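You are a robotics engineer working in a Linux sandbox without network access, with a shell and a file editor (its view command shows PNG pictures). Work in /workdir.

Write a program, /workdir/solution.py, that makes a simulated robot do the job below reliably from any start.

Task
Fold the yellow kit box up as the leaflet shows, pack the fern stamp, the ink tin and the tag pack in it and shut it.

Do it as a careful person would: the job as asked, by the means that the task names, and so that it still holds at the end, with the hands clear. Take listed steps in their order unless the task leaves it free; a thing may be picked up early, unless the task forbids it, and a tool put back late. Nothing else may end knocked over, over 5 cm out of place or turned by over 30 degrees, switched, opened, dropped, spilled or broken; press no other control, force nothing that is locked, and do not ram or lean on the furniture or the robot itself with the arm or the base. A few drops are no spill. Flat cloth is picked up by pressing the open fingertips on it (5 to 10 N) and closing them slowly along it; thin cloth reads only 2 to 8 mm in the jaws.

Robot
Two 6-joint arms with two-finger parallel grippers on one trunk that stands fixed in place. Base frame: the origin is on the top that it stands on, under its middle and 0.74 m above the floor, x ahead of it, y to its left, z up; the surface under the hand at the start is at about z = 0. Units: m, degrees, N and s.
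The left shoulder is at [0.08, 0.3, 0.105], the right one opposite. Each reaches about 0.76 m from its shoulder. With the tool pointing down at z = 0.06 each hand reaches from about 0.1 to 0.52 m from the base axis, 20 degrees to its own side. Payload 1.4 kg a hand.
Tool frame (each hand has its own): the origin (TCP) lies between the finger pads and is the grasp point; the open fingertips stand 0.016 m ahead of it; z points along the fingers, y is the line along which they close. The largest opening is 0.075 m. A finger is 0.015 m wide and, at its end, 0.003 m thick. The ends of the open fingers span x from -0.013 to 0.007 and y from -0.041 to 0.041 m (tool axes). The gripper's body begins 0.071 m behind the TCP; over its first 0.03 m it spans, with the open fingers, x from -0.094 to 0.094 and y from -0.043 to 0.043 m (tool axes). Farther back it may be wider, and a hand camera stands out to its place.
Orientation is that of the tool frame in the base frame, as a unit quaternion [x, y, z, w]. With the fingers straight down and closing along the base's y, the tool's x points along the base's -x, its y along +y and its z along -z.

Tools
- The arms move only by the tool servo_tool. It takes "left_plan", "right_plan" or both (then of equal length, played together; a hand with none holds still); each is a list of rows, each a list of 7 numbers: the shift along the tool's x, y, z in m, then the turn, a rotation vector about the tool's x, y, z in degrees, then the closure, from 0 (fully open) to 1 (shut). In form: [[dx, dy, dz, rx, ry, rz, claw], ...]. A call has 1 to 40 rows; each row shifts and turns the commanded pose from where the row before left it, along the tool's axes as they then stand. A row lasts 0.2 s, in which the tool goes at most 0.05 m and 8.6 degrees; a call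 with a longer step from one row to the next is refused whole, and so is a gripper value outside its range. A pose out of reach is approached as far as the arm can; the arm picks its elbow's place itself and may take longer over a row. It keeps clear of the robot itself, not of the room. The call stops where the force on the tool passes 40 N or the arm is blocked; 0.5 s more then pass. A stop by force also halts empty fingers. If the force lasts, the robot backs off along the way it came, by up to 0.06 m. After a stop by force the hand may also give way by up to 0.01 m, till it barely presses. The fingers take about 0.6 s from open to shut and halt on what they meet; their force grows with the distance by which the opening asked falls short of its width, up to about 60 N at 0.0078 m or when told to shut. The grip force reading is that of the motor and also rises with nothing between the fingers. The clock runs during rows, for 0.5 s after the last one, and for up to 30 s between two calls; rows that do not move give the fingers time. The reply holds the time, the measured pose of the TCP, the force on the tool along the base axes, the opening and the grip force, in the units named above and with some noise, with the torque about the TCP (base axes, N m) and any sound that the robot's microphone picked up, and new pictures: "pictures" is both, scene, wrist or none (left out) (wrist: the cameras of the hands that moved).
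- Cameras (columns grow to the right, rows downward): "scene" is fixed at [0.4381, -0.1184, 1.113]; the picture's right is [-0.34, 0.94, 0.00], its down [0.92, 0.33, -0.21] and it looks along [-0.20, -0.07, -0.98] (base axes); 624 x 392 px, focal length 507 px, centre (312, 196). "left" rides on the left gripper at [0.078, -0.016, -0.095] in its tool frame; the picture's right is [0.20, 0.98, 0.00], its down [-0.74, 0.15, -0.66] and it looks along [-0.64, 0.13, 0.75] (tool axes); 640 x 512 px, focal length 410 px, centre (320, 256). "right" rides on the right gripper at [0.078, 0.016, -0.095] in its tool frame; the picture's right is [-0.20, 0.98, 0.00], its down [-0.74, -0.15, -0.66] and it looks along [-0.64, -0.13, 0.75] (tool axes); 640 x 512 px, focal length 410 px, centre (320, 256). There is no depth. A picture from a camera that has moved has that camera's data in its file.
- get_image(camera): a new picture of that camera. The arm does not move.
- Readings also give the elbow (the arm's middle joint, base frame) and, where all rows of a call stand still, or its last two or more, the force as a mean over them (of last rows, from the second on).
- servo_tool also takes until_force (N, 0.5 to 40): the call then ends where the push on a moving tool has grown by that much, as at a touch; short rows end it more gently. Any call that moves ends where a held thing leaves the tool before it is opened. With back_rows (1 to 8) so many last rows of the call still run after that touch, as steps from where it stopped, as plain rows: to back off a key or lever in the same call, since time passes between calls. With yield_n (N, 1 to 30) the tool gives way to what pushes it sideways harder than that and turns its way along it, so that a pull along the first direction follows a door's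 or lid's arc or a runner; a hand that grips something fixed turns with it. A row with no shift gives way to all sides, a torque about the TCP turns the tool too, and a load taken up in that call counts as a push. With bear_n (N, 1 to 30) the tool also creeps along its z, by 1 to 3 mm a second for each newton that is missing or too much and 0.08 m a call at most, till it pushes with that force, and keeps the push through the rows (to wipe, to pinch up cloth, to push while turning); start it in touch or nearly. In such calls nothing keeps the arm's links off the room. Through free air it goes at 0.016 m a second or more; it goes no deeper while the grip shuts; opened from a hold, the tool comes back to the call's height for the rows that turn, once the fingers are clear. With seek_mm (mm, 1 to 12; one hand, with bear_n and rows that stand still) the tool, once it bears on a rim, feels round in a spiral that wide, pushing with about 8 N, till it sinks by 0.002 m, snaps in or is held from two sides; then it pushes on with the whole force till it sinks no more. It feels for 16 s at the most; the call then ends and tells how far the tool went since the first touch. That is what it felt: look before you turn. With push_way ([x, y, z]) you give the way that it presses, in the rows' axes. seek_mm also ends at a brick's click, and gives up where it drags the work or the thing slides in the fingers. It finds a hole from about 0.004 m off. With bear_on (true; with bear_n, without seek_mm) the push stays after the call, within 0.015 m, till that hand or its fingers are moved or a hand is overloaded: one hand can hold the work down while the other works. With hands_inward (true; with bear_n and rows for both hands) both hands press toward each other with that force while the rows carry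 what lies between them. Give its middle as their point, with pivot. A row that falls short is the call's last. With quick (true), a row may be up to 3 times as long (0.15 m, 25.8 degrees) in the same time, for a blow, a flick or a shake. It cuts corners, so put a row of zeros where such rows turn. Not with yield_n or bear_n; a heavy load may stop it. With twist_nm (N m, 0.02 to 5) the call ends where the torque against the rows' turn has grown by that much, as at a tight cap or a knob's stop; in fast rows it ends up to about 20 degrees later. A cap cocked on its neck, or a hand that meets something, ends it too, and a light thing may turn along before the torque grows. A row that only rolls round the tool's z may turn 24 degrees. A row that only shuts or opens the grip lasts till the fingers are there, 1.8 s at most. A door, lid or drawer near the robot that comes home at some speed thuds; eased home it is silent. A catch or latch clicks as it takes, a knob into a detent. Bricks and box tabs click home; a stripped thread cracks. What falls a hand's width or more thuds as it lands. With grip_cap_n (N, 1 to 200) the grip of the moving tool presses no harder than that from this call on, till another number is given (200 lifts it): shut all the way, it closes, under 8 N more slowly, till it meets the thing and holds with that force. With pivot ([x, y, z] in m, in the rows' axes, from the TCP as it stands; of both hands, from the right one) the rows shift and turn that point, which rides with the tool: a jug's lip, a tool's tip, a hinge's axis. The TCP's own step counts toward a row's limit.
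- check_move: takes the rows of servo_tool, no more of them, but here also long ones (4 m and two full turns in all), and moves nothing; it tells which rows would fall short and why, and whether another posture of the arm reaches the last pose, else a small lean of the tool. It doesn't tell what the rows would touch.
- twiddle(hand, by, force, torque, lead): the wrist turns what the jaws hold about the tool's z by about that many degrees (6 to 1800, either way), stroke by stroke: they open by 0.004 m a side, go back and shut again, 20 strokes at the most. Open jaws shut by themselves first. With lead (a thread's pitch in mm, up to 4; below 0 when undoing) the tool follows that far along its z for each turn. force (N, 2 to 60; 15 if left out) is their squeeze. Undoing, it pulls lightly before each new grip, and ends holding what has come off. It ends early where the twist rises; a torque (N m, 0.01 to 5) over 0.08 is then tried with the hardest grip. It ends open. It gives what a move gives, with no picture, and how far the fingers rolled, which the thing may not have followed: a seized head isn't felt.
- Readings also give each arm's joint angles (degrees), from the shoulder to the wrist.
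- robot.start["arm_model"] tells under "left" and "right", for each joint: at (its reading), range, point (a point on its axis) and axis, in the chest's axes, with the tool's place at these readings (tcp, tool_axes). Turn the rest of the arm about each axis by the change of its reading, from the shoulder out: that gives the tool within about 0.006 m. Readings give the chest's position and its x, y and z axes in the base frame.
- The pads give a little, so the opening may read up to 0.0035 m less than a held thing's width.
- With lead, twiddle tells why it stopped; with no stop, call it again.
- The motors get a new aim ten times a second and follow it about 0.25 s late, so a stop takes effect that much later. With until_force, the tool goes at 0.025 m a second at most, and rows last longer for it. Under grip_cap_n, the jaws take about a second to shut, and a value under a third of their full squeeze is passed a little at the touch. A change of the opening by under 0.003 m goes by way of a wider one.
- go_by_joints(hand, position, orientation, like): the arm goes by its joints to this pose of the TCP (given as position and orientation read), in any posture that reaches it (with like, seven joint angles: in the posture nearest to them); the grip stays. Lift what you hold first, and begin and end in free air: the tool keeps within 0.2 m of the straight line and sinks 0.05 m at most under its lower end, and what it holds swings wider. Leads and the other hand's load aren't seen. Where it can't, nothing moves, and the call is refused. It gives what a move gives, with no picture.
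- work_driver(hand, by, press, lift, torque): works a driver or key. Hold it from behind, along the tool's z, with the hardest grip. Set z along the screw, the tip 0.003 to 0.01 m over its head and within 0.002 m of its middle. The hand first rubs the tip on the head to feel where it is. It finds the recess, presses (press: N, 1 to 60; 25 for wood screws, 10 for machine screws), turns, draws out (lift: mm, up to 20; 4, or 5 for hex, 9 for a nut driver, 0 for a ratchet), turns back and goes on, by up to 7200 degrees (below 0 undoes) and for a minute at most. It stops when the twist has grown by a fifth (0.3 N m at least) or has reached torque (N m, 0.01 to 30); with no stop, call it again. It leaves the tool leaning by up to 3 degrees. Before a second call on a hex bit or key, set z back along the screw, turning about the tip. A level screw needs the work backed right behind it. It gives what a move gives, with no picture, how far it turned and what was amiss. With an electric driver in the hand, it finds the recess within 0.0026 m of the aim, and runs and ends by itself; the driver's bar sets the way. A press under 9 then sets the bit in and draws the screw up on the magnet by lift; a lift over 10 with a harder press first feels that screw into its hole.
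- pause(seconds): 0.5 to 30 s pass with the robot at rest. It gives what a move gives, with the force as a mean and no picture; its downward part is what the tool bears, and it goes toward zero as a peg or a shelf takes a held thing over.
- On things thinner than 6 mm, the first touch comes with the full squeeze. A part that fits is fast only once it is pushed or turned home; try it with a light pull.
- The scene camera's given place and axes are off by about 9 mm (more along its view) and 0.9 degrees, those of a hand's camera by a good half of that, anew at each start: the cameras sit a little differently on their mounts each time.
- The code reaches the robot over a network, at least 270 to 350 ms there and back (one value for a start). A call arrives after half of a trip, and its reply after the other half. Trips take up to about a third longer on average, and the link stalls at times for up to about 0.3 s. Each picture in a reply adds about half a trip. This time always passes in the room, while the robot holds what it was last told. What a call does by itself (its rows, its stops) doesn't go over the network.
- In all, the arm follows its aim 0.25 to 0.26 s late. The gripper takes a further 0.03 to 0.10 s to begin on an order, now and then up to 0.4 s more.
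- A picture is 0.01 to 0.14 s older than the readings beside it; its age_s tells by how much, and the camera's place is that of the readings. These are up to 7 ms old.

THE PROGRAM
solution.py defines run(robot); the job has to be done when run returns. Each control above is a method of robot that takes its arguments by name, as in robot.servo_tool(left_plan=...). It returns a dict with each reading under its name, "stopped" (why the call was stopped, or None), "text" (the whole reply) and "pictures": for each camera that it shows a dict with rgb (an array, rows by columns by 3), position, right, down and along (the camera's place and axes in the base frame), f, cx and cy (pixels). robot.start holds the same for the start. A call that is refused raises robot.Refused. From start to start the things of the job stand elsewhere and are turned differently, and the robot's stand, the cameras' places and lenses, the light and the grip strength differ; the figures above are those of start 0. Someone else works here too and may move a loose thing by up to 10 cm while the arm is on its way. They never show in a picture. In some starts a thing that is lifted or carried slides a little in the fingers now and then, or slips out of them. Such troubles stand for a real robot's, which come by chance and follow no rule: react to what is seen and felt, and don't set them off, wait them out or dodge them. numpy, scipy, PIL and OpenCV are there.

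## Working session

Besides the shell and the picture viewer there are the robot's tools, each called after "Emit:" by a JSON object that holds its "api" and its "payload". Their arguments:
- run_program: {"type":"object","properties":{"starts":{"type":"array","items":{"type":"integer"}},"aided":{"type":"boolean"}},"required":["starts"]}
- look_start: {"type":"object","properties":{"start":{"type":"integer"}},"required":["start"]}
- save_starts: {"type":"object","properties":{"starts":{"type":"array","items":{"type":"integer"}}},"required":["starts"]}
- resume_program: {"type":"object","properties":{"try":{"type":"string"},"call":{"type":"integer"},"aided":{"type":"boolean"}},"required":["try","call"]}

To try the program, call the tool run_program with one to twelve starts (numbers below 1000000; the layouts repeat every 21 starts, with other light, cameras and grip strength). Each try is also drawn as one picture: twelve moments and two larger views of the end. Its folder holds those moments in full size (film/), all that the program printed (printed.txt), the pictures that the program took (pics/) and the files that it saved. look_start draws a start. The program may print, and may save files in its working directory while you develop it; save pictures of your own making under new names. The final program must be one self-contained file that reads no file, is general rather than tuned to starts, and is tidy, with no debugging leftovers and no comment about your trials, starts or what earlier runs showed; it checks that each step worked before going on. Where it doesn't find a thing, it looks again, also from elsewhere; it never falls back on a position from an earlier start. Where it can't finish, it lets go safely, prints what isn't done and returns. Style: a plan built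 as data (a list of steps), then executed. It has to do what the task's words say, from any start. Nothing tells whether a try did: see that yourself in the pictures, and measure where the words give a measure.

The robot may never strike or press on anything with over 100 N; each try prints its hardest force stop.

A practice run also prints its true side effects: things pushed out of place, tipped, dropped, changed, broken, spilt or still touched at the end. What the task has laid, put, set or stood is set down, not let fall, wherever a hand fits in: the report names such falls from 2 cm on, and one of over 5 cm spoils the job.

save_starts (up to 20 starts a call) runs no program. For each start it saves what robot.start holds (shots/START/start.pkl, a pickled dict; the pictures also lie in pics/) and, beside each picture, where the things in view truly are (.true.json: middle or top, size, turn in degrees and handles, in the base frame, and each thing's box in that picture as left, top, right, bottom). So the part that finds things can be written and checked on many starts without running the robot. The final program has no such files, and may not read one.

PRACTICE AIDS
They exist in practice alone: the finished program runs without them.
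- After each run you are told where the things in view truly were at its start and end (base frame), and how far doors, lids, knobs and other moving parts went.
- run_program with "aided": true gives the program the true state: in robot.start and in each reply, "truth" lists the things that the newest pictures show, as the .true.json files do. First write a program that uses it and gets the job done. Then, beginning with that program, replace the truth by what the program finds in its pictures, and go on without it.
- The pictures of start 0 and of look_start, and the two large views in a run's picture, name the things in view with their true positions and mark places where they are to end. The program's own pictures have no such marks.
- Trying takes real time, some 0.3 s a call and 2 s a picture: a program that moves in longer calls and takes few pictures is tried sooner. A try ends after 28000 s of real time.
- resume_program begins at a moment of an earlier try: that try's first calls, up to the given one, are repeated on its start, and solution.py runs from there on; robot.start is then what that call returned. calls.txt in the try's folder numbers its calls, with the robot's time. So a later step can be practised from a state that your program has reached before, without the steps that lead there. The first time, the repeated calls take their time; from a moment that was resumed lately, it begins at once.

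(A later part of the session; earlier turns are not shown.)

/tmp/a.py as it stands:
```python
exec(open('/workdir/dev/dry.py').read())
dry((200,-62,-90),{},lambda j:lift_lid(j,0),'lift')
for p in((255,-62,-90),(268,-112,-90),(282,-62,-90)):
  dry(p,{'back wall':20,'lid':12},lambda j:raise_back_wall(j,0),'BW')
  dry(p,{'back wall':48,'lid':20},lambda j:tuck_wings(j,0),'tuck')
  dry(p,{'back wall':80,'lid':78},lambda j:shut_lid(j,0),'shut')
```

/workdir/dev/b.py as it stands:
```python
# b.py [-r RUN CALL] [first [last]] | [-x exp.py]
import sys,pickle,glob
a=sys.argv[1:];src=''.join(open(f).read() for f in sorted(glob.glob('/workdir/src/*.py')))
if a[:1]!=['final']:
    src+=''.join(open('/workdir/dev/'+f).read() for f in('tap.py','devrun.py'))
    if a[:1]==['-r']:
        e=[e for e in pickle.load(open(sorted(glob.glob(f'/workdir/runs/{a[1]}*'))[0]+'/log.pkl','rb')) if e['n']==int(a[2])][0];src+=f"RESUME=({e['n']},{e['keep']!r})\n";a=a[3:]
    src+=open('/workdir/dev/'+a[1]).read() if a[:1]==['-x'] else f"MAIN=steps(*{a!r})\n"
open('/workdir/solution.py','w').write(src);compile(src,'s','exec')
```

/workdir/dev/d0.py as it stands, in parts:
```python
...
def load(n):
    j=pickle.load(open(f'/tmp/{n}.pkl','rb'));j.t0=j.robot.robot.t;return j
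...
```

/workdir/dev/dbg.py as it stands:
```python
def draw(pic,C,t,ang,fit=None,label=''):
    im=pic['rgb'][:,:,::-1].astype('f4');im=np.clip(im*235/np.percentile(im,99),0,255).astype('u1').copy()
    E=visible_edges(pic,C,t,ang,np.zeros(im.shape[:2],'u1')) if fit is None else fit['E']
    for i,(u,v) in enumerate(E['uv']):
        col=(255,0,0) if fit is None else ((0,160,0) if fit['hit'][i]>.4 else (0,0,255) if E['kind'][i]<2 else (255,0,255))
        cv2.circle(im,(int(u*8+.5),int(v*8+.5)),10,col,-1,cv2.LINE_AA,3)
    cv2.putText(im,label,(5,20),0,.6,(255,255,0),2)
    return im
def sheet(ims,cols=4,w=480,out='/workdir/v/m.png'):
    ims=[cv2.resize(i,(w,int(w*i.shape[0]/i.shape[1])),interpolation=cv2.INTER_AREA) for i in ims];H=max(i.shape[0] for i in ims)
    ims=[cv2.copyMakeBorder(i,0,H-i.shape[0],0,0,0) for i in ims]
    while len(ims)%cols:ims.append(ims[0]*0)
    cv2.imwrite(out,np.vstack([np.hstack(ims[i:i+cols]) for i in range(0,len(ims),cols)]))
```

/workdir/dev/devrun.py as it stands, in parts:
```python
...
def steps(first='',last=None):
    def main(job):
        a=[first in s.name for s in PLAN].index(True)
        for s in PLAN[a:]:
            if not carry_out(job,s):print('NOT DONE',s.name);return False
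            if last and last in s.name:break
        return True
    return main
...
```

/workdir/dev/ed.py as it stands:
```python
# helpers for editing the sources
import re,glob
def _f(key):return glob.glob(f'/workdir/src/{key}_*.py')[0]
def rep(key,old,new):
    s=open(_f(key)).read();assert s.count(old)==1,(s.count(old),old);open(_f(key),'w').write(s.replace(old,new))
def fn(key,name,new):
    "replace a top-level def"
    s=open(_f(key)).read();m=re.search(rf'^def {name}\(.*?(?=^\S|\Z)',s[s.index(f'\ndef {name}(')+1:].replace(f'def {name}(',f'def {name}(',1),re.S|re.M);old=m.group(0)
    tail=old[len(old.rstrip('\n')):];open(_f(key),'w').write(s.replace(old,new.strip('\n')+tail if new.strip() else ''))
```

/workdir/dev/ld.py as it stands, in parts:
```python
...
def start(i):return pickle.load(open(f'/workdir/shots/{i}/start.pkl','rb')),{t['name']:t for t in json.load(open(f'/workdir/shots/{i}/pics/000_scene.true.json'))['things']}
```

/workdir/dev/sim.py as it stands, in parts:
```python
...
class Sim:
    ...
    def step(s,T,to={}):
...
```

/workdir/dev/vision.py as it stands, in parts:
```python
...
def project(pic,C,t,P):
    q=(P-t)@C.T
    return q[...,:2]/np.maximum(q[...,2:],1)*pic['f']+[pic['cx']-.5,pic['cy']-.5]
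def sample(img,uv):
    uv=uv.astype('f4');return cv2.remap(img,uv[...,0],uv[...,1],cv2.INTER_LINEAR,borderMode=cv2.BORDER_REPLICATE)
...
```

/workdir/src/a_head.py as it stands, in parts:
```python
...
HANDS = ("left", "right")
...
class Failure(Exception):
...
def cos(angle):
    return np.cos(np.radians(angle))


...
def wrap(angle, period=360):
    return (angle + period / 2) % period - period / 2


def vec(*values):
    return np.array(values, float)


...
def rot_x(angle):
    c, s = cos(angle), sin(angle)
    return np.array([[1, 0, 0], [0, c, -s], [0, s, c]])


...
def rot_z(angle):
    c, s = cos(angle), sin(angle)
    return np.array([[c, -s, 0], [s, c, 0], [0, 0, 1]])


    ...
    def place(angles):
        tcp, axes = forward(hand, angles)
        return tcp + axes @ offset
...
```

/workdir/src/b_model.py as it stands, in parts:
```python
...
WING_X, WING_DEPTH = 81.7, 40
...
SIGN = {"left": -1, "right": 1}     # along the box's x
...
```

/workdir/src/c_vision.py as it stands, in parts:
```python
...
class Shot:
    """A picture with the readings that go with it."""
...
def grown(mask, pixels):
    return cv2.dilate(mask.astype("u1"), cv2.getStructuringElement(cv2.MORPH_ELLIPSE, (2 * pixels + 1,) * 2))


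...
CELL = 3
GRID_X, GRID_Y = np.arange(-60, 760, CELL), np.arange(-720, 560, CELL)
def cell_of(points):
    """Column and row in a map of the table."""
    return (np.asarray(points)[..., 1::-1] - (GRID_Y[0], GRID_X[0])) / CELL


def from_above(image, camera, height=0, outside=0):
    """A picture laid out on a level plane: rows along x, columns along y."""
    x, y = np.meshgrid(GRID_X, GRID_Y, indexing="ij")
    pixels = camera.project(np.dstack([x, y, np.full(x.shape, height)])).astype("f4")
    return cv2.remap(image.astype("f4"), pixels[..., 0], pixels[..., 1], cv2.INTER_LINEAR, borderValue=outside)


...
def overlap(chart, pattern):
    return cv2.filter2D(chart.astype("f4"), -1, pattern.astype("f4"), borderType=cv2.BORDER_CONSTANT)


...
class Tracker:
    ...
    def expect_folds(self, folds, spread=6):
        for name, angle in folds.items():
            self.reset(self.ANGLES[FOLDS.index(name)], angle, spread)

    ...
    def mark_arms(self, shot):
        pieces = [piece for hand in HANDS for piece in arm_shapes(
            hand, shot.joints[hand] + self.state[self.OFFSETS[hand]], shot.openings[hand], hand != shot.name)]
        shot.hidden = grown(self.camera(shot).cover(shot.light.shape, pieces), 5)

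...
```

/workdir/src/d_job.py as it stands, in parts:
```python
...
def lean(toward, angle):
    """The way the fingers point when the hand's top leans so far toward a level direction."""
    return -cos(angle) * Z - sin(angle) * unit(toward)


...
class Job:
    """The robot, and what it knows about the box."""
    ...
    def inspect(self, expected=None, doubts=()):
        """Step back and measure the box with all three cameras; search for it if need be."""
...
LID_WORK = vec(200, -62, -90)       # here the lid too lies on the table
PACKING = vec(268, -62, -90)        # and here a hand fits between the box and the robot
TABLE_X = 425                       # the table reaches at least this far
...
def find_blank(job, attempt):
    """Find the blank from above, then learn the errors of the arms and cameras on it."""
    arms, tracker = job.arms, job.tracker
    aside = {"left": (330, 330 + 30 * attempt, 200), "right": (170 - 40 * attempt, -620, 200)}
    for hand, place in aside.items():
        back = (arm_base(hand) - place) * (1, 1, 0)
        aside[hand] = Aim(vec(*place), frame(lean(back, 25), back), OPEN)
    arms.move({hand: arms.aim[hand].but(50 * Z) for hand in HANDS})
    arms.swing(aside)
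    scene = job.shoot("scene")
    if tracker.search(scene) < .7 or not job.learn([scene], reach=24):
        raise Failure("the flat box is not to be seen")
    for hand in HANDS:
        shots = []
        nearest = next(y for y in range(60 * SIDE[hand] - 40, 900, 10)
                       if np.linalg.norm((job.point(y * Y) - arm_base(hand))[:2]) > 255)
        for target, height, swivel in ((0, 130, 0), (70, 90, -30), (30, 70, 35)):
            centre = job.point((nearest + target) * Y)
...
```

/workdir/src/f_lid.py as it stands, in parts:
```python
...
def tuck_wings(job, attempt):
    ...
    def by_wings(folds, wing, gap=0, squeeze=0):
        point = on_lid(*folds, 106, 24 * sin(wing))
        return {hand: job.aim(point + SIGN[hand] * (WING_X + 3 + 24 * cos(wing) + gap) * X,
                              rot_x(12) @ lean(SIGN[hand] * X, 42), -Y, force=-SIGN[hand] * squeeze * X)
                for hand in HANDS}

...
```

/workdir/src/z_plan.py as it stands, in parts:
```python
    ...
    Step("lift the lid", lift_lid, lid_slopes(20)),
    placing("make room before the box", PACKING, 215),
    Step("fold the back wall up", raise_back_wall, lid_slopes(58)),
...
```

```bash
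cd /workdir; python3 - <<'E'
exec(open('/workdir/dev/ed.py').read())
rep('f','rot_x(12) @ lean(SIGN[hand] * X, 42), -Y, force=-SIGN[hand] * squeeze * X)','rot_x(8) @ lean(out, 34), -Y - .3 * out, force=-squeeze * out)')
rep('f','point + SIGN[hand] * (WING_X + 3 + 24 * cos(wing) + gap) * X,','point + (WING_X + 3 + 24 * cos(wing) + gap) * out,')
rep('f','''                for hand in HANDS}

    def follow''','''                for hand, out in zip(HANDS, (-X, X))}

    def follow''')
rep('d','vec(268, -62, -90)','vec(275, -50, -90)')
rep('z','PACKING, 215','PACKING, 160')
E
python3 dev/b.py; sed -i 's/for p in(.*/for p in((262,-62,-90),(275,-50,-100),(288,-40,-82)):/' /tmp/a.py; python3 /tmp/a.py
cat > dev/e11.py <<'E'
def HOOK(job,step):
    if 'flap' in step.name:job.tracker.expect_folds({side + " side": 90 for side in HANDS});job.inspect()
MAIN=steps('flap')
E
python3 dev/b.py -r 054 346 -x e11.py
```

```text
lift (200, -62, -90) lift_lid leanr -11 
BW (262, -62, -90) raise_back_wall leanr -12 
tuck (262, -62, -90) 
shut (262, -62, -90) 
BW (275, -50, -100) raise_back_wall leanr -6 
tuck (275, -50, -100) 
shut (275, -50, -100) shut_lid arms 38 lfingroot-rfingroot
BW (288, -40, -82) raise_back_wall leanr -20 
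tuck (288, -40, -82) 
shut (288, -40, -82) 
```

Emit:
{"api": "resume_program", "payload": {"try": "054_start7", "call": 346, "aided": true}}

```text
start 7: the program ran to its end; ended at 1119 s after 197 calls; force stops 0; side effects: none; picture: runs/058_start7/film.png
truly, at the start (base frame, m): yellow kit box middle [0.264, -0.109, 0.002], turned 32.0 degrees; fern stamp middle [0.378, -0.389, 0.015], turned 90.0 degrees; yellow kit box inside top [0.263, -0.108, 0.003], turned 32.0 degrees; ink tin middle [0.29, -0.39, 0.015], turned 90.0 degrees; tag pack middle [0.202, -0.39, 0.015], turned 90.0 degrees; yellow kit box inner wall middle [0.346, -0.241, 0.002], turned to 0.0 degrees (shut 90.0, open 0.0); yellow t-shirt middle [0.3, 0.234, 0.032], its own corners (two of the hem, then the upper outer ends) [[0.332, 0.212, 0.001], [0.332, 0.232, 0.003], [0.284, 0.324, 0.001], [0.364, 0.172, 0.006]], the middle of its top edge [0.189, 0.2, 0.004], 21% lying open; yellow kit box wall top middle [0.332, -0.218, 0.002], turned to -0.0 degrees (shut 90.0, open 0.0); yellow kit box front wall middle [0.317, -0.195, 0.002], turned to -0.0 degrees (shut 90.0, open 0.0); goods board middle [0.29, -0.39, 0.003], turned 90.0 degrees; yellow kit box right front ear middle [0.412, -0.138, 0.002], turned to -0.0 degrees (shut 90.0, open 0.0); yellow kit box left front ear middle [0.224, -0.255, 0.002], turned to -0.0 degrees (shut 90.0, open 0.0); yellow kit box right lid wing middle [0.243, 0.113, 0.002], turned to 0.0 degrees (shut 90.0, open 0.0); yellow kit box right side middle [0.357, -0.051, 0.002], turned to 0.0 degrees (shut 90.0, open 0.0); yellow kit box left side middle [0.17, -0.168, 0.002], turned to 0.0 degrees (shut 90.0, open 0.0); yellow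 kit box right back ear middle [0.304, 0.034, 0.002], turned to 0.0 degrees (shut 90.0, open 0.0)
truly, at the end (base frame, m): yellow kit box middle [0.126, -0.049, 0.002], turned -93.0 degrees; fern stamp middle [0.378, -0.389, 0.015], turned 90.0 degrees; yellow kit box inside top [0.128, -0.049, 0.003], turned -93.0 degrees; ink tin middle [0.29, -0.39, 0.015], turned 90.0 degrees; tag pack middle [0.202, -0.39, 0.015], turned 90.0 degrees; yellow kit box right lid wing middle [0.26, -0.149, 0.106], turned to 52.2 degrees (shut 90.0, open 0.0); yellow kit box left lid wing middle [0.268, 0.036, 0.107], turned to 58.6 degrees (shut 90.0, open 0.0); yellow kit box right side middle [0.122, -0.135, 0.026], turned to 90.2 degrees (shut 90.0, open 0.0); yellow kit box right back ear middle [0.197, -0.112, 0.025], turned to 88.3 degrees (shut 90.0, open 0.0); yellow t-shirt middle [0.3, 0.234, 0.032], its own corners (two of the hem, then the upper outer ends) [[0.332, 0.212, 0.001], [0.332, 0.232, 0.003], [0.284, 0.324, 0.001], [0.364, 0.172, 0.006]], the middle of its top edge [0.188, 0.2, 0.004], 21% lying open; yellow kit box lid flap middle [0.296, -0.057, 0.166], turned to 93.6 degrees (shut 90.0, open 0.0); yellow kit box lid middle [0.275, -0.056, 0.096], turned to 13.6 degrees (shut 90.0, open 0.0); yellow kit box left side middle [0.13, 0.037, 0.026], turned to 91.2 degrees (shut 90.0, open 0.0); yellow kit box left back ear middle [0.202, 0.006, 0.025], turned to 90.5 degrees (shut 90.0, open 0.0); yellow kit box back wall middle [0.22, -0.053, 0.018], turned to 44.3 degrees (shut 90.0, open 0.0); yellow kit box wall top middle [0.053, -0.045, 0.05], turned to 80.2 degrees (shut 90.0, open 0.0)
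truly, parts that move: yellow kit box inner wall turns from 90 (shut) to 0 (open) degrees: 0 at the start, 0 to 99.1 on the way, 98.8 at the end; yellow kit box wall top turns from 90 (shut) to 0 (open) degrees: -0 at the start, -0 to 80.2 on the way, 80.2 at the end; yellow kit box front wall turns from 90 (shut) to 0 (open) degrees: -0 at the start, -0 to 89.5 on the way, 89.5 at the end; yellow kit box right front ear turns from 90 (shut) to 0 (open) degrees: -0 at the start, -0 to -0 on the way, -0 at the end; yellow kit box left front ear turns from 90 (shut) to 0 (open) degrees: -0 at the start, -0 to 89.6 on the way, 89.6 at the end; yellow kit box right lid wing turns from 90 (shut) to 0 (open) degrees: 0 at the start, 0 to 94.3 on the way, 52.2 at the end; yellow kit box right side turns from 90 (shut) to 0 (open) degrees: 0 at the start, 0 to 91.5 on the way, 90.2 at the end; yellow kit box left side turns from 90 (shut) to 0 (open) degrees: 0 at the start, 0 to 91.5 on the way, 91.2 at the end
```

```bash
cd /workdir; ./o
```

```text
runs/058_start7
   @351 see3 0.84 -8.2,3.3,-0.2 LS~92 RS~90
== @351 crease the flap
#352 hold_down t712 lF0,1,0 w0  L=0  
   @353 see1 0.90 -5.7,3.9,0.0
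   @358 see1 0.95 -2.8,-4.4,0.0
#363 rub_up t732 rF10,0,-1 w0  LF=6  
#364 lift_edge t734 rF-3,-1,-1 w0  LF=1  
#365 rub_up t739 rF8,0,0 w0  box=211,-61,2,-93,0 LF=35  
#367 lift_edge t745 rF0,0,0 w0  LF=17  
   @368 see1 0.95 -3.8,-5.6,0.4 LF~17
   @372 see1 0.96 -5.7,-5.3,0.2
#375 fold t756 rF5,-1,-1 w0  LF=51  
#376 fold t759 rF5,1,1 w0  LF=136  
#377 fold t761 rF4,1,3 w0  LF=159  
#379 fold t770 rF-3,0,-1 w0  LF=94  
   @386 see3 0.83 -8.8,2.4,-0.0 LF~106(94)
== @386 crease the left wing
   @389 see1 0.94 -7.6,-1.4,-0.5 LF~94
   @394 see1 0.88 -9.7,4.3,-0.2
#397 rub_up t802 lF-1,7,-2 w0  LLW=9  
#398 lift_edge t804 lF2,-2,-1 w0  LLW=0  
#399 rub_up t809 lF2,-1,0 w0  LLW=4  
   @402 see1 0.90 -8.1,6.9,-0.1 LLW~3
#405 rub_up t821 lF-1,7,0 w0  LLW=13  
#406 lift_edge t823 lF2,-1,0 w0  LLW=6  
#407 rub_up t828 lF1,8,-2 w0  LLW=26  
#409 lift_edge t833 lF-2,0,-1 w0  LLW=10  
   @410 see1 0.89 -8.1,6.7,-0.0 LLW~10
#412 rub_up t840 lF-1,7,1 w0  LLW=49  
#414 lift_edge t846 lF0,0,-1 w0  LLW=25  
   @415 see1 0.90 -7.8,6.5,-0.1 LLW~24
#420 fold t854 lF1,3,-1 w0  LLW=47  
#421 fold t856 lF-2,4,1 w0  LLW=101  
#422 fold t862  LLW=103  
#423 fold t865 lF0,0,0 w0  LLW=59  
   @430 see3 0.86 -8.4,2.8,-0.1 LLW~57
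== @430 crease the right wing
   @433 see1 0.93 -6.2,4.4,0.1
   @439 see1 0.92 -11.5,-2.1,0.1
#442 rub_up t895 rF-1,-8,0 w0  RLW=5  
#443 lift_edge t897 rF0,1,0 w0  RLW=1  
#444 rub_up t902 rF0,-10,-1 w0  RLW=27  
#446 lift_edge t907 rF0,0,-1 w0  RLW=10  
   @447 see1 0.92 -11.0,-4.4,0.1 RLW~9
#449 rub_up t914 rF-1,-8,0 w0  RLW=42  
#451 lift_edge t919 rF0,0,0 w0  RLW=21  
   @452 see1 0.92 -10.6,-4.1,0.0 RLW~20
#454 fold t925 rF1,-2,-3 w0  RLW=47  
#455 fold t927 rF1,-6,4 w0  RLW=88  
#456 fold t933  RLW=94  
#457 fold t936 rF-1,0,-1 w0  RLW=52  
   @464 see3 0.90 -7.9,2.7,-0.2 RLW~53
== @464 lift the lid
   @466 see1 0.85 -5.8,0.3,-0.1 RLW~52
   @471 see1 0.87 -4.2,-3.7,0.3
#476 lift_lid t972 rF3,0,3 w0  BW=58 L=14  
#478 lift_lid t981 rF0,0,-1 w0  BW=22 L=0  
   @484 see3 0.90 -7.7,2.7,0.0 BW~20 L~1
== @484 make room before the box
   @487 see1 0.88 -8.5,2.9,-0.0
#491 slide t1008 rF-1,-1,0 w2  box=282,-51,3,-90,0  
   @497 see3 0.92 -6.5,3.5,0.2 RS~90
== @497 fold the back wall up
   @499 see1 0.88 -4.4,1.5,0.1
   @503 see1 0.89 -7.2,-1.1,0.0
#507 raise_back_wall t1040 rF1,0,2 w0  box=281,-54,2,-94,0 BW=90 L=30 RBE=90  
#509 raise_back_wall t1051 rF1,1,1 w0  BW=45 L=14  
   @515 see3 0.94 -6.5,2.9,0.7 BW~42(45) L~17(14)
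== @515 tuck the wings in
   @517 see1 0.78 -8.3,3.3,1.1
   @518 see1 0.77 -9.9,-1.0,0.3
#523 follow t1074 lF1,5,0 w0 rF1,-5,0 w0  box=261,-56,4,-92,1 BW=50 RBE=88  
#524 follow t1081 lF2,1,0 w0 rF2,-5,7 w0  box=126,-51,2,-92,0 BW=45 L=29  
#526 follow t1088 lF-1,0,-1 w0 rF-1,0,0 w0  box=126,-49,2,-93,0 L=14  
   @531 see3 0.15 145.1,-5.0,-0.7 BW~78(44) L~48(14) LLW~87(59) RLW~87(52)
   @531 see3 0.65 -8.7,2.7,0.5 BW~43 L~15 LLW~85(59) RLW~86(52)
   @533 see1 0.52 -11.9,1.4,0.5 LLW~85(59) RLW~86(52)
   @534 see1 0.48 -11.9,1.4,0.5 LLW~85(59) RLW~86(52)
tuck the wings in: the box is not where it was
   @543 see3 0.65 -8.8,2.7,0.5 LLW~83(59) RLW~86(52)
NOT DONE tuck the wings in
== @543 end t=1117.9
```

```bash
cd /workdir; cat dev/ld.py; cat > /tmp/g0.py <<'E'
exec(open('/workdir/dev/ld.py').read())
import pickle,json
tiles=[]
for i in (0,1,2,3,4,6,8,9,11,13,14,16,17,19,22,25,27,30,33,36,38):
    s=pickle.load(open(f'/workdir/shots/{i}/start.pkl','rb'));sh=Shot('scene',s['pictures']['scene'],s)
    m=from_above(s['pictures']['scene']['rgb'],sh.camera,23)
    tiles.append(cv2.resize(m[45:195,60:120],None,fx=2,fy=2))
top=np.vstack([np.hstack(tiles[:10]),np.hstack(tiles[10:20])])
r=[cv2.resize(pickle.load(open(f'/workdir/shots/{i}/start.pkl','rb'))['pictures']['right']['rgb'],(400,320)) for i in(5,7,31)]
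cv2.imwrite('/workdir/v/m.png',np.vstack([top,np.hstack(r)])[...,::-1])
E
python3 /tmp/g0.py
```

```text
import pickle,json,time,sys,glob
for _f in sorted(glob.glob('/workdir/src/[a-c]_*.py')):exec(compile(open(_f).read(),_f,'exec'))
np.set_printoptions(precision=1,suppress=True,linewidth=200)
exec(open('/workdir/dev/dbg.py').read())
def overlay(T,shot,label='',state=None):
    im=shot.rgb[:,:,::-1];im=(np.clip(im/np.percentile(im,99.5),0,1)**.8*250).astype('u1').copy()
    E=box_edges(shot,*T.box_view(shot,T.state if state is None else state));b,p=card_steps(shot,E,6);hit=(b*np.exp(-.5*(p/2.5)**2)).max(1,initial=0)
    for (u,v),k,g in zip(E.pixels,E.kinds,hit):cv2.circle(im,(int(u*8+.5),int(v*8+.5)),9,(0,170,0) if g>.3 else (0,0,255) if k<2 else (255,0,255),-1,cv2.LINE_AA,3)
    im[cv2.morphologyEx(shot.hidden,cv2.MORPH_GRADIENT,np.ones((2,2)))>0]=(255,120,0)
    cv2.putText(im,label,(5,22),0,.7,(255,255,0),2);return im
def start(i):return pickle.load(open(f'/workdir/shots/{i}/start.pkl','rb')),{t['name']:t for t in json.load(open(f'/workdir/shots/{i}/pics/000_scene.true.json'))['things']}[ WARN:0@0.435] global loadsave.cpp:1063 imwrite_ Unsupported depth image for selected encoder is fallbacked to CV_8U.
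```

View /workdir/v/m.png

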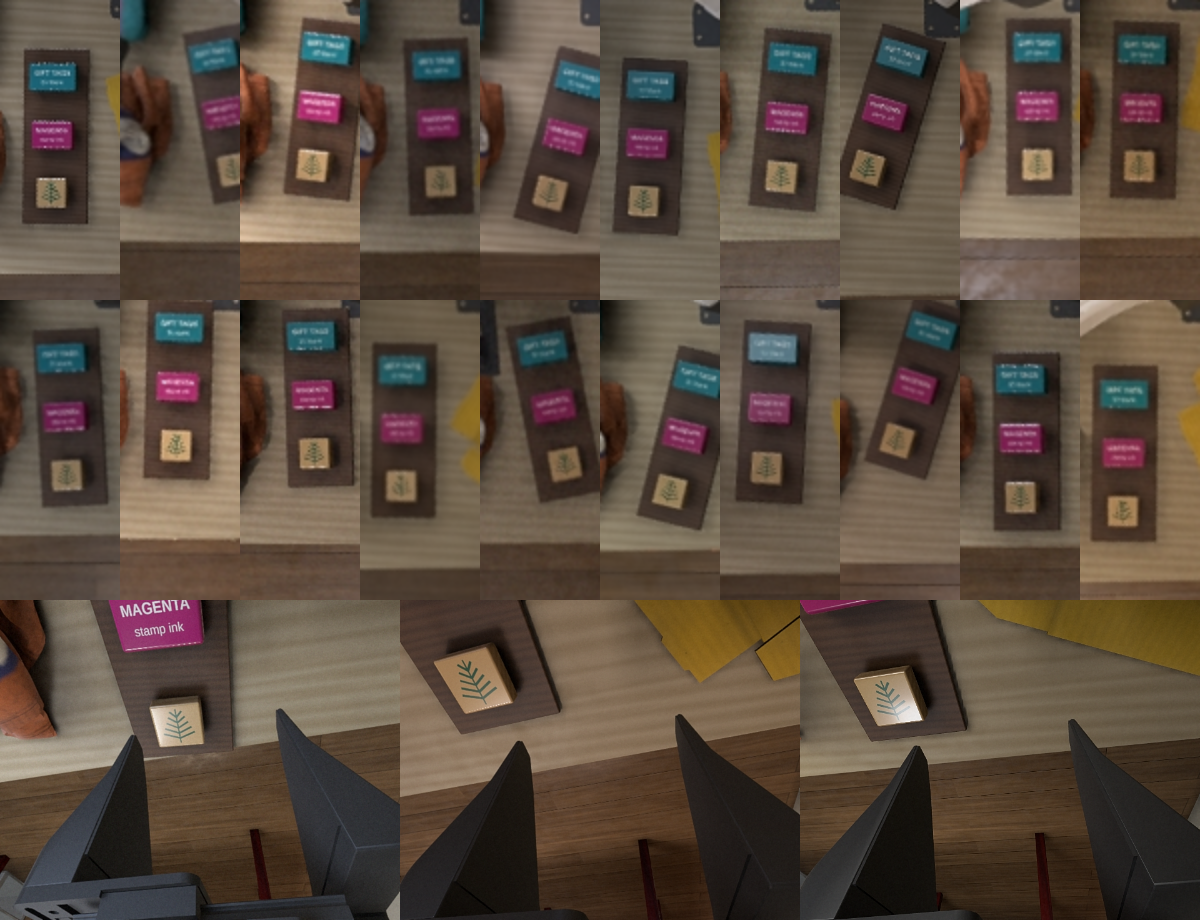

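```bash
cd /workdir; cat > src/g_goods.py <<'E'


# ---------------------------------------------------------------- packing

GOODS_TOP = 23      # as they lie on their board


class Good(NamedTuple):
    size: tuple         # the longer side first
    hue: tuple          # weights of red, green and blue by which it stands out; the stamp is known by its print
    place: tuple        # in the box


GOODS = {"fern stamp": Good((44, 44), (), (42, 0)),
         "ink tin": Good((62, 42), (.5, -1, .5), (-25, 30)),
         "tag pack": Good((70, 40), (-1, .5, .5), (-25, -27))}


def ring_mean(chart, inner, outer):
    steps = CELL * np.arange(-(outer // CELL), outer // CELL + 1)
    radius = np.hypot(steps, steps[:, None])
    ring = (radius >= inner) & (radius <= outer)
    return overlap(chart, ring / ring.sum())


def likeness(good, colour):
    """A map of how much each place looks like the good, from the colours relative to the table's."""
    if good.hue:
        hued = np.clip((colour @ good.hue - .17) / .15, 0, 1)
        return ring_mean(hued, 0, 21) - 4 * ring_mean(hued, 48, 60) - 2 * ring_mean(colour @ (-1, .5, .5) > .3, 42, 57)
    wood = ring_mean(colour, 15, 19)
    fern = ring_mean(colour, 0, 11) - wood
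    mottle = np.sqrt(np.abs(ring_mean(colour ** 2, 15, 19) - wood ** 2)).max(2)
    return np.min([-fern[..., 0] / .16, (fern[..., 1] - fern[..., 0]) / .08, (wood.mean(2) + .6) / .4,
                   (.7 - np.ptp(wood, axis=2)) / .3, (.3 - mottle) / .14], 0)


def spot(job, shot, good):
    """Where a picture shows a good: x, y and the heading of its longer side."""
    job.tracker.mark_arms(shot)
    camera = job.tracker.camera(shot)
    picture = np.log(shot.rgb + 8)
    colour = from_above(cv2.GaussianBlur(picture, (0, 0), 400 / camera.place[2]), camera, GOODS_TOP)
    seen = (from_above(shot.hidden, camera, GOODS_TOP, 1) == 0) & (GRID_X[:, None] < TABLE_X + 90)
    warmth = colour[..., 0] - colour[..., 2]
    table = colour[seen & (warmth > 0) & (warmth < .7)].reshape(-1, 3)
    if len(table) < 100:
        return None
    colour -= np.median(table[table[:, 1] >= np.median(table[:, 1])], 0)
    score = likeness(good, colour * seen[..., None]) * (ring_mean(seen, 0, 30) > .97)
    if score.max() < .5:
        return None
    row, column = np.unravel_index(score.argmax(), score.shape)

    rim = np.array([[[rot_z(90 * k) @ (1, share, 0) * (*good.size, 0) / 2 + rot_z(90 * k) @ (across, 0, 0)
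                      for share in np.linspace(-.85, .85, 12)] for across in (-2, 2)] for k in range(4)])
    centres = np.array([(GRID_X[row] + x, GRID_Y[column] + y, GOODS_TOP)
                        for x in range(-16, 17, 2) for y in range(-16, 17, 2)])
    best = (0, None)
    for heading in range(0, 180, 4):
        pixels = camera.project(centres[:, None] + rim.reshape(-1, 3) @ rot_z(heading).T)
        strips = sample(picture, pixels).reshape(-1, 4, 2, 12, 3).mean(3)
        contrast = np.sqrt(np.linalg.norm(strips[:, :, 0] - strips[:, :, 1], axis=2)).sum(1)
        if contrast.max() > best[0]:
            best = contrast.max(), vec(*centres[contrast.argmax(), :2], heading)
    return best[1]
E
cat > /tmp/g1.py <<'E'
exec(open('/workdir/dev/ld.py').read())
for f in 'd_job','g_goods':exec(open(f'/workdir/src/{f}.py').read())
_l=likeness
def likeness(g,c):
    global S;S=_l(g,c);return S
R={n:[] for n in GOODS}
for i in range(40):
    s,T=start(i)
    class rb:start=s
    j=Job(rb)
    for cam in('scene','right'):
      sh=Shot(cam,s['pictures'][cam],s)
      for n,g in GOODS.items():
        p=spot(j,sh,g)
        if n not in T:
            if p is not None:print(i,cam,n,'not in truth',p)
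            continue
        t=np.array(T[n]['centre'][:2])*1000;d=np.hypot(GRID_X[:,None]-t[0],GRID_Y-t[1])
        if p is None:
            if cam=='scene':print(i,n,'missed',S[d<40].max())
            continue
        e=p[:2]-t;ey=wrap(p[2]-T[n]['yaw'],90 if not g.hue else 180)
        if cam=='scene':R[n].append((S[d<40].max(),S[d>60].max(),np.linalg.norm(e),abs(ey)))
        if cam=='right' or np.linalg.norm(e)>40 or abs(ey)>6:print(i,cam,n,e,round(ey),round(S[d<50].max(),2))
for n,v in R.items():v=np.array(v);print(n,len(v),v.min(0)*10,v.max(0)*10)
E
time python3 /tmp/g1.py
```

```text
0 right fern stamp [-165. -165.] 13 0.49
0 right ink tin [-27. -24.] 7 0.98
1 scene fern stamp [-125.   -6.] -1 0.57
1 right fern stamp [-160. -164.] -11 0.29
1 right ink tin [22. -4.] -9 0.95
1 right tag pack [22.  3.] -5 1.0
2 right fern stamp [-154. -197.] -4 0.64
3 scene fern stamp [  -6. -102.] -3 0.61
3 right fern stamp [-106. -251.] 1 0.26
4 scene fern stamp [-126.   15.] 0 0.62
4 right fern stamp [-117. -245.] 14 0.08
5 fern stamp missed 0.0023250468
5 scene ink tin [-150. -363.] -13 0.29
5 right fern stamp [-1.  6.] 1 0.89
5 right ink tin [-1.  6.] -1 0.81
6 scene tag pack [40. -5.] 1 1.0
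6 right fern stamp [-122. -208.] 3 0.49
6 right ink tin [ 13. -24.] 89 0.98
6 right tag pack [  -6. -154.] -87 0.32
7 scene fern stamp [-193. -291.] -16 0.0
7 ink tin missed 1.4081094e-16
7 scene tag pack [-233.  375.] 86 0.51
7 right fern stamp [ 5. -4.] 4 1.23
8 right tag pack [ 208. -171.] 8 0.0
9 right fern stamp [ -91. -157.] 26 1.18
9 right tag pack [  19. -190.] -76 0.0
10 fern stamp missed 7.8062556e-16
10 ink tin missed 8.7185756e-17
10 scene tag pack [ 76. 647.] 22 0.72
10 right fern stamp [-8.  5.] -2 0.78
11 scene fern stamp [  26. -111.] 22 0.5
11 right fern stamp [ -86. -252.] 2 0.69
11 right tag pack [ 212. -154.] -86 0.0
13 right tag pack [ 192. -164.] -60 0.01
14 scene fern stamp [ -17. -198.] 10 0.62
15 scene fern stamp [  14. -172.] -1 0.51
15 right fern stamp [-168. -179.] 5 0.18
15 right ink tin [5. 6.] -1 0.95
15 right tag pack [  0. -21.] -1 0.99
16 right fern stamp [ -92. -167.] -25 0.09
18 right fern stamp [ -99. -246.] -7 0.04
19 scene fern stamp [  -5. -106.] -7 0.57
19 right fern stamp [-153. -150.] 5 0.38
19 right ink tin [  3. -12.] -1 0.95
19 right tag pack [  5. -16.] -1 1.0
20 scene fern stamp [  -2. -206.] -9 0.76
20 right fern stamp [-179. -173.] -9 0.17
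20 right ink tin [-9.  7.] -7 0.94
20 right tag pack [10.  5.] -3 1.0
21 right fern stamp [-161. -154.] 13 0.5
21 right ink tin [-20. -14.] 7 0.94
21 right tag pack [ -41. -137.] 87 0.88
22 scene fern stamp [   9. -228.] -13 0.79
22 right fern stamp [-158. -201.] -17 0.16
22 right ink tin [25.  5.] -5 0.96
22 right tag pack [26. 11.] -5 1.0
23 right tag pack [ 188. -161.] -76 0.0
24 scene fern stamp [-40. -16.] 5 0.62
24 right fern stamp [-156. -195.] -27 0.42
25 scene fern stamp [  -8. -176.] 20 0.6
26 fern stamp missed 1.0408341e-15
26 right fern stamp [2. 2.] 1 0.67
26 right ink tin [3. 6.] -1 0.93
27 scene fern stamp [  50. -208.] -3 0.79
27 right fern stamp [-123. -158.] 13 0.85
27 right ink tin [  5. -31.] 1 0.88
27 right tag pack [  -4. -148.] -87 0.16
28 fern stamp missed 0.14992686
28 right fern stamp [ 4. -4.] 0 1.38
29 scene fern stamp [-106.    8.] 0 0.53
29 right fern stamp [-180. -210.] -2 0.49
30 scene fern stamp [  85. -149.] 20 0.59
30 right fern stamp [ -96. -196.] 20 0.77
30 right tag pack [  19. -187.] -80 0.0
31 fern stamp missed 0.015207799
31 ink tin missed 0.1982321
32 scene fern stamp [-32. -35.] -2 0.58
32 right tag pack [ 186. -162.] -86 0.0
33 right fern stamp [-200. -199.] -28 0.91
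34 right ink tin [  0. -59.] -4 0.79
35 right fern stamp [-164. -198.] -24 0.23
36 scene fern stamp [-49. 689.] 31 0.59
36 right fern stamp [-174. -200.] 9 0.53
36 right ink tin [0. 4.] -1 0.93
36 right tag pack [ -5. -21.] -5 0.99
37 right fern stamp [-107. -196.] -29 0.02
38 right fern stamp [ -92. -188.] 18 0.16
fern stamp 35 [ 0.   4.8 30.   0. ] [  14.    11.4 6907.4  310. ]
ink tin 37 [ 2.9  0.  30.   0. ] [  10.     8.8 3927.7  130. ]
tag pack 40 [ 5.1  4.  30.   0. ] [  10.    10.  6514.5  860. ]
real	0m21.012s
user	0m20.691s
sys	0m0.804s
```

```bash
cd /workdir; cat > /tmp/g2.py <<'E'
exec(open('/workdir/dev/ld.py').read())
for f in 'd_job','g_goods':exec(open(f'/workdir/src/{f}.py').read())
_l=likeness
def likeness(g,c):
    global S,C;C=c;S=_l(g,c);return S
np.set_printoptions(precision=2)
tiles=[];rows=[]
for i in range(40):
    s,T=start(i)
    class rb:start=s
    j=Job(rb)
    for cam in('scene','right'):
      sh=Shot(cam,s['pictures'][cam],s)
      for n,g in GOODS.items():
        p=spot(j,sh,g)
        if n not in T:continue
        t=np.array(T[n]['centre'][:2])*1000;d=np.hypot(GRID_X[:,None]-t[0],GRID_Y-t[1])
        if p is not None and np.linalg.norm(p[:2]-t)>45:
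            c,r=cell_of(p[:2]).round().astype(int)+25;m=np.pad(from_above(sh.rgb,j.tracker.camera(sh),23),((25,25),(25,25),(0,0)))[r-25:r+25,c-25:c+25]
            if m.shape[:2]==(50,50):m=cv2.resize(m*1.5,(100,100)).clip(0,255).astype('u1');cv2.putText(m,f'{i}{cam[0]} {n[:3]}',(0,10),0,.4,(255,255,0));tiles.append(m)
        if not g.hue and (cam=='scene')!=(i%21 in(5,7,10)):
            w=ring_mean(C,15,19);b=ring_mean(C[...,0],0,22)-ring_mean(C[...,0],30,40);k=np.unravel_index(np.where(d<45,b,-9).argmax(),d.shape)
            rows.append(np.r_[w[k],(ring_mean(C,0,11)-w)[k],np.sqrt(np.abs(ring_mean(C**2,15,19)-w**2))[k],b[k]])
rows=np.array(rows);print(np.percentile(rows,(0,10,50,90,100),axis=0))
tiles+=[tiles[0]*0]*(-len(tiles)%12)
cv2.imwrite('/workdir/v/m.png',np.vstack([np.hstack(tiles[k:k+12]) for k in range(0,len(tiles),12)])[...,::-1])
E
time python3 /tmp/g2.py
```

```text
[[ 0.13  0.11 -0.02 -0.27 -0.16 -0.18  0.04  0.03  0.03  0.71]
 [ 0.18  0.14  0.04 -0.26 -0.15 -0.15  0.05  0.04  0.05  0.73]
 [ 0.24  0.19  0.11 -0.17 -0.12 -0.14  0.07  0.05  0.06  0.77]
 [ 0.34  0.31  0.28 -0.14 -0.1  -0.09  0.12  0.11  0.15  0.81]
 [ 0.41  0.43  0.49 -0.12 -0.06 -0.01  0.17  0.2   0.28  0.97]]
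real	0m21.515s
user	0m21.384s
sys	0m0.652s
```

View /workdir/v/m.png

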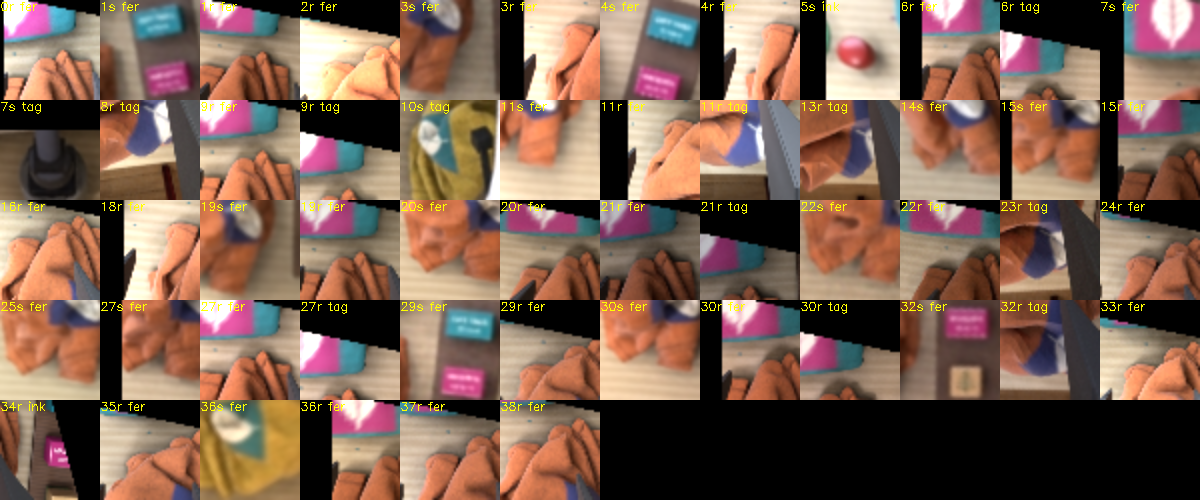

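```bash
cd /workdir; python3 - <<'E'
s=open('/workdir/src/g_goods.py').read()
a=s.index('class Good');b=s.index('    rim = np.array')
s=s[:a]+'''class Good(NamedTuple):
    size: tuple         # the longer side first
    colour: str
    place: tuple        # in the box


GOODS = {"fern stamp": Good((44, 44), "wood", (42, 0)),
         "ink tin": Good((62, 42), "magenta", (-25, 30)),
         "tag pack": Good((70, 40), "teal", (-25, -27))}


def colour_maps(shot, camera):
    """How much of each place on the table has each colour; the table's wood gives the white balance."""
    colour = np.log(shot.rgb + 8)
    warmth = colour[..., 0] - colour[..., 2]
    table = colour[(shot.hidden == 0) & (warmth > .05) & (warmth < .7) & (shot.light > np.median(shot.light))]
    colour -= np.median(table, 0) if len(table) else 5
    red, green, blue = cv2.split(colour)
    kinds = {"teal": (green - red > .33) & (blue - red > .33),
             "magenta": (red - green > .1) & (blue - green > .3),
             "green": (green - red > .17) & (blue - green < .2),
             "wood": (green > -.3) & (np.ptp(colour, axis=2) < .4),
             "board": (green < -.35) & (np.ptp(colour, axis=2) < .35),
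             "any": True}
    return {name: from_above(cv2.GaussianBlur((kind & (shot.hidden == 0)).astype("f4"), (0, 0), 500 / camera.place[2]),
                             camera, GOODS_TOP) for name, kind in kinds.items()}


def likeness(good, maps):
    """A map of how much each place looks like the good."""
    def share(colour, inner, outer):
        steps = CELL * np.arange(-(outer // CELL), outer // CELL + 1)
        radius = np.hypot(steps, steps[:, None])
        ring = (radius >= inner) & (radius <= outer)
        return overlap(maps[colour], ring / ring.sum())

    if good.colour == "wood":       # the stamp shows against the board, and from near by also by its fern
        score = np.maximum(share("wood", 0, 20) * share("board", 33, 39) ** 2,
                           np.minimum(1, 7 * share("green", 0, 14)) * np.minimum(1, 2 * share("wood", 0, 7))
                           * (2 * share("wood", 17, 21) - 1 - 10 * share("green", 24, 30)))
    else:
        score = share(good.colour, 0, 21) - 4 * share(good.colour, 48, 60) + share("any", 48, 60) - 1
    return score * (share("any", 0, 33) > .97) * np.outer(GRID_X < TABLE_X + 90, GRID_Y < 50)


def spot(job, shot, good):
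    """Where a picture shows a good: x, y and the heading of its longer side."""
    job.tracker.mark_arms(shot)
    camera = job.tracker.camera(shot)
    score = likeness(good, colour_maps(shot, camera))
    if score.max() < .6:
        return None
    row, column = np.argwhere((score > score.max() - .08) & grown(score == score.max(), 8)).mean(0).round().astype(int)
    picture = np.log(shot.rgb + 8)
'''+s[b:]
open('/workdir/src/g_goods.py','w').write(s)
E
sed -i 's/90 if not g.hue/90 if g.colour=="wood"/; s/if cam==.right. or np/if (cam=="right" and g.colour=="wood") or np/' /tmp/g1.py; python3 /tmp/g1.py
```

```text
0 right tag pack [ 163. -138.] 79 0.07
5 fern stamp missed 0.0
5 ink tin missed -0.0
5 right fern stamp [-1.  6.] 1 0.94
6 scene tag pack [41. -5.] 1 1.0
7 fern stamp missed -0.0
7 ink tin missed -0.0
7 tag pack missed -0.0
7 right fern stamp [ 4. -3.] 2 0.98
10 fern stamp missed -0.0
10 ink tin missed -0.0
10 tag pack missed -0.0
10 right fern stamp [-8.  5.] -2 0.96
16 tag pack missed 0.56747913
26 fern stamp missed 0.0
26 ink tin missed 0.53492785
26 right fern stamp [2. 3.] 1 0.92
28 fern stamp missed -0.0
28 ink tin missed 0.35482538
28 right fern stamp [ 5. -3.] 2 0.91
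30 scene tag pack [   6. -167.] -8 0.61
31 fern stamp missed -0.0
31 ink tin missed -0.0
31 tag pack missed 0.57494974
31 right fern stamp [-4. -1.] -4 0.91
fern stamp 34 [ 8.2  1.5 30.   0. ] [ 10.    4.5 383.3  20. ]
ink tin 34 [ 9.8 -0.  20.   0. ] [ 10.    5.5 394.6  20. ]
tag pack 36 [ 6.1 -0.  22.4  0. ] [  10.     6.6 1671.1   80. ]
```

```bash
cd /workdir; python3 - <<'E'
exec(open('/workdir/dev/ed.py').read())
rep('g','''    kinds = {"teal": (green - red > .33) & (blue - red > .33),''','''    plain = np.ptp(colour, axis=2) < .4
    kinds = {"teal": (green - red > .24) & (blue - red > .3) & (blue - green < .6),''')
rep('g','''             "wood": (green > -.3) & (np.ptp(colour, axis=2) < .4),
             "board": (green < -.35) & (np.ptp(colour, axis=2) < .35),
             "any": True}''','''             "plain": plain, "wood": plain & (green > -.33), "board": plain & (green < -.33), "any": True}''')
rep('g','''- 4 * share(good.colour, 48, 60) + share("any", 48, 60) - 1''','''- 2 * share(good.colour, 48, 57) + share("plain", 48, 57) - 1''')
E
python3 /tmp/g1.py | grep -v "missed -\?0.0$"
```

```text
5 right fern stamp [-1.  6.] 1 0.94
6 scene tag pack [41. -5.] 1 1.0
7 right fern stamp [ 5. -3.] 0 0.98
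10 right fern stamp [-8.  6.] -4 0.96
16 tag pack missed 0.5546224
26 ink tin missed 0.53911734
26 right fern stamp [2. 3.] 1 0.92
28 ink tin missed 0.265738
28 right fern stamp [ 5. -3.] 2 0.92
30 scene tag pack [   6. -168.] -8 0.64
31 tag pack missed 0.58916295
31 right fern stamp [-6.  0.] -4 0.92
fern stamp 34 [ 9.5  2.3 30.   0. ] [ 10.    5.  384.7  20. ]
ink tin 34 [ 9.8 -0.  20.   0. ] [ 10.    5.5 394.6  20. ]
tag pack 36 [ 6.4 -0.  22.4  0. ] [  10.     6.6 1681.1   80. ]
```

```bash
cd /workdir; cat > /tmp/g3.py <<'E'
exec(open('/workdir/dev/ld.py').read())
for f in 'd_job','g_goods':exec(open(f'/workdir/src/{f}.py').read())
t=[]
for i in(16,30):
    s,T=start(i);sh=Shot('scene',s['pictures']['scene'],s);M=colour_maps(sh,sh.camera)
    t+=[from_above(sh.rgb,sh.camera,23)[30:160,10:130],np.dstack([M['magenta'],M['plain']*.5,M['teal']])[30:160,10:130]*255]
cv2.imwrite('/workdir/v/m.png',cv2.resize(np.hstack(t),None,fx=2.5,fy=2.5).astype('u1')[...,::-1])
E
python3 /tmp/g3.py
```

```text
(no output)
```

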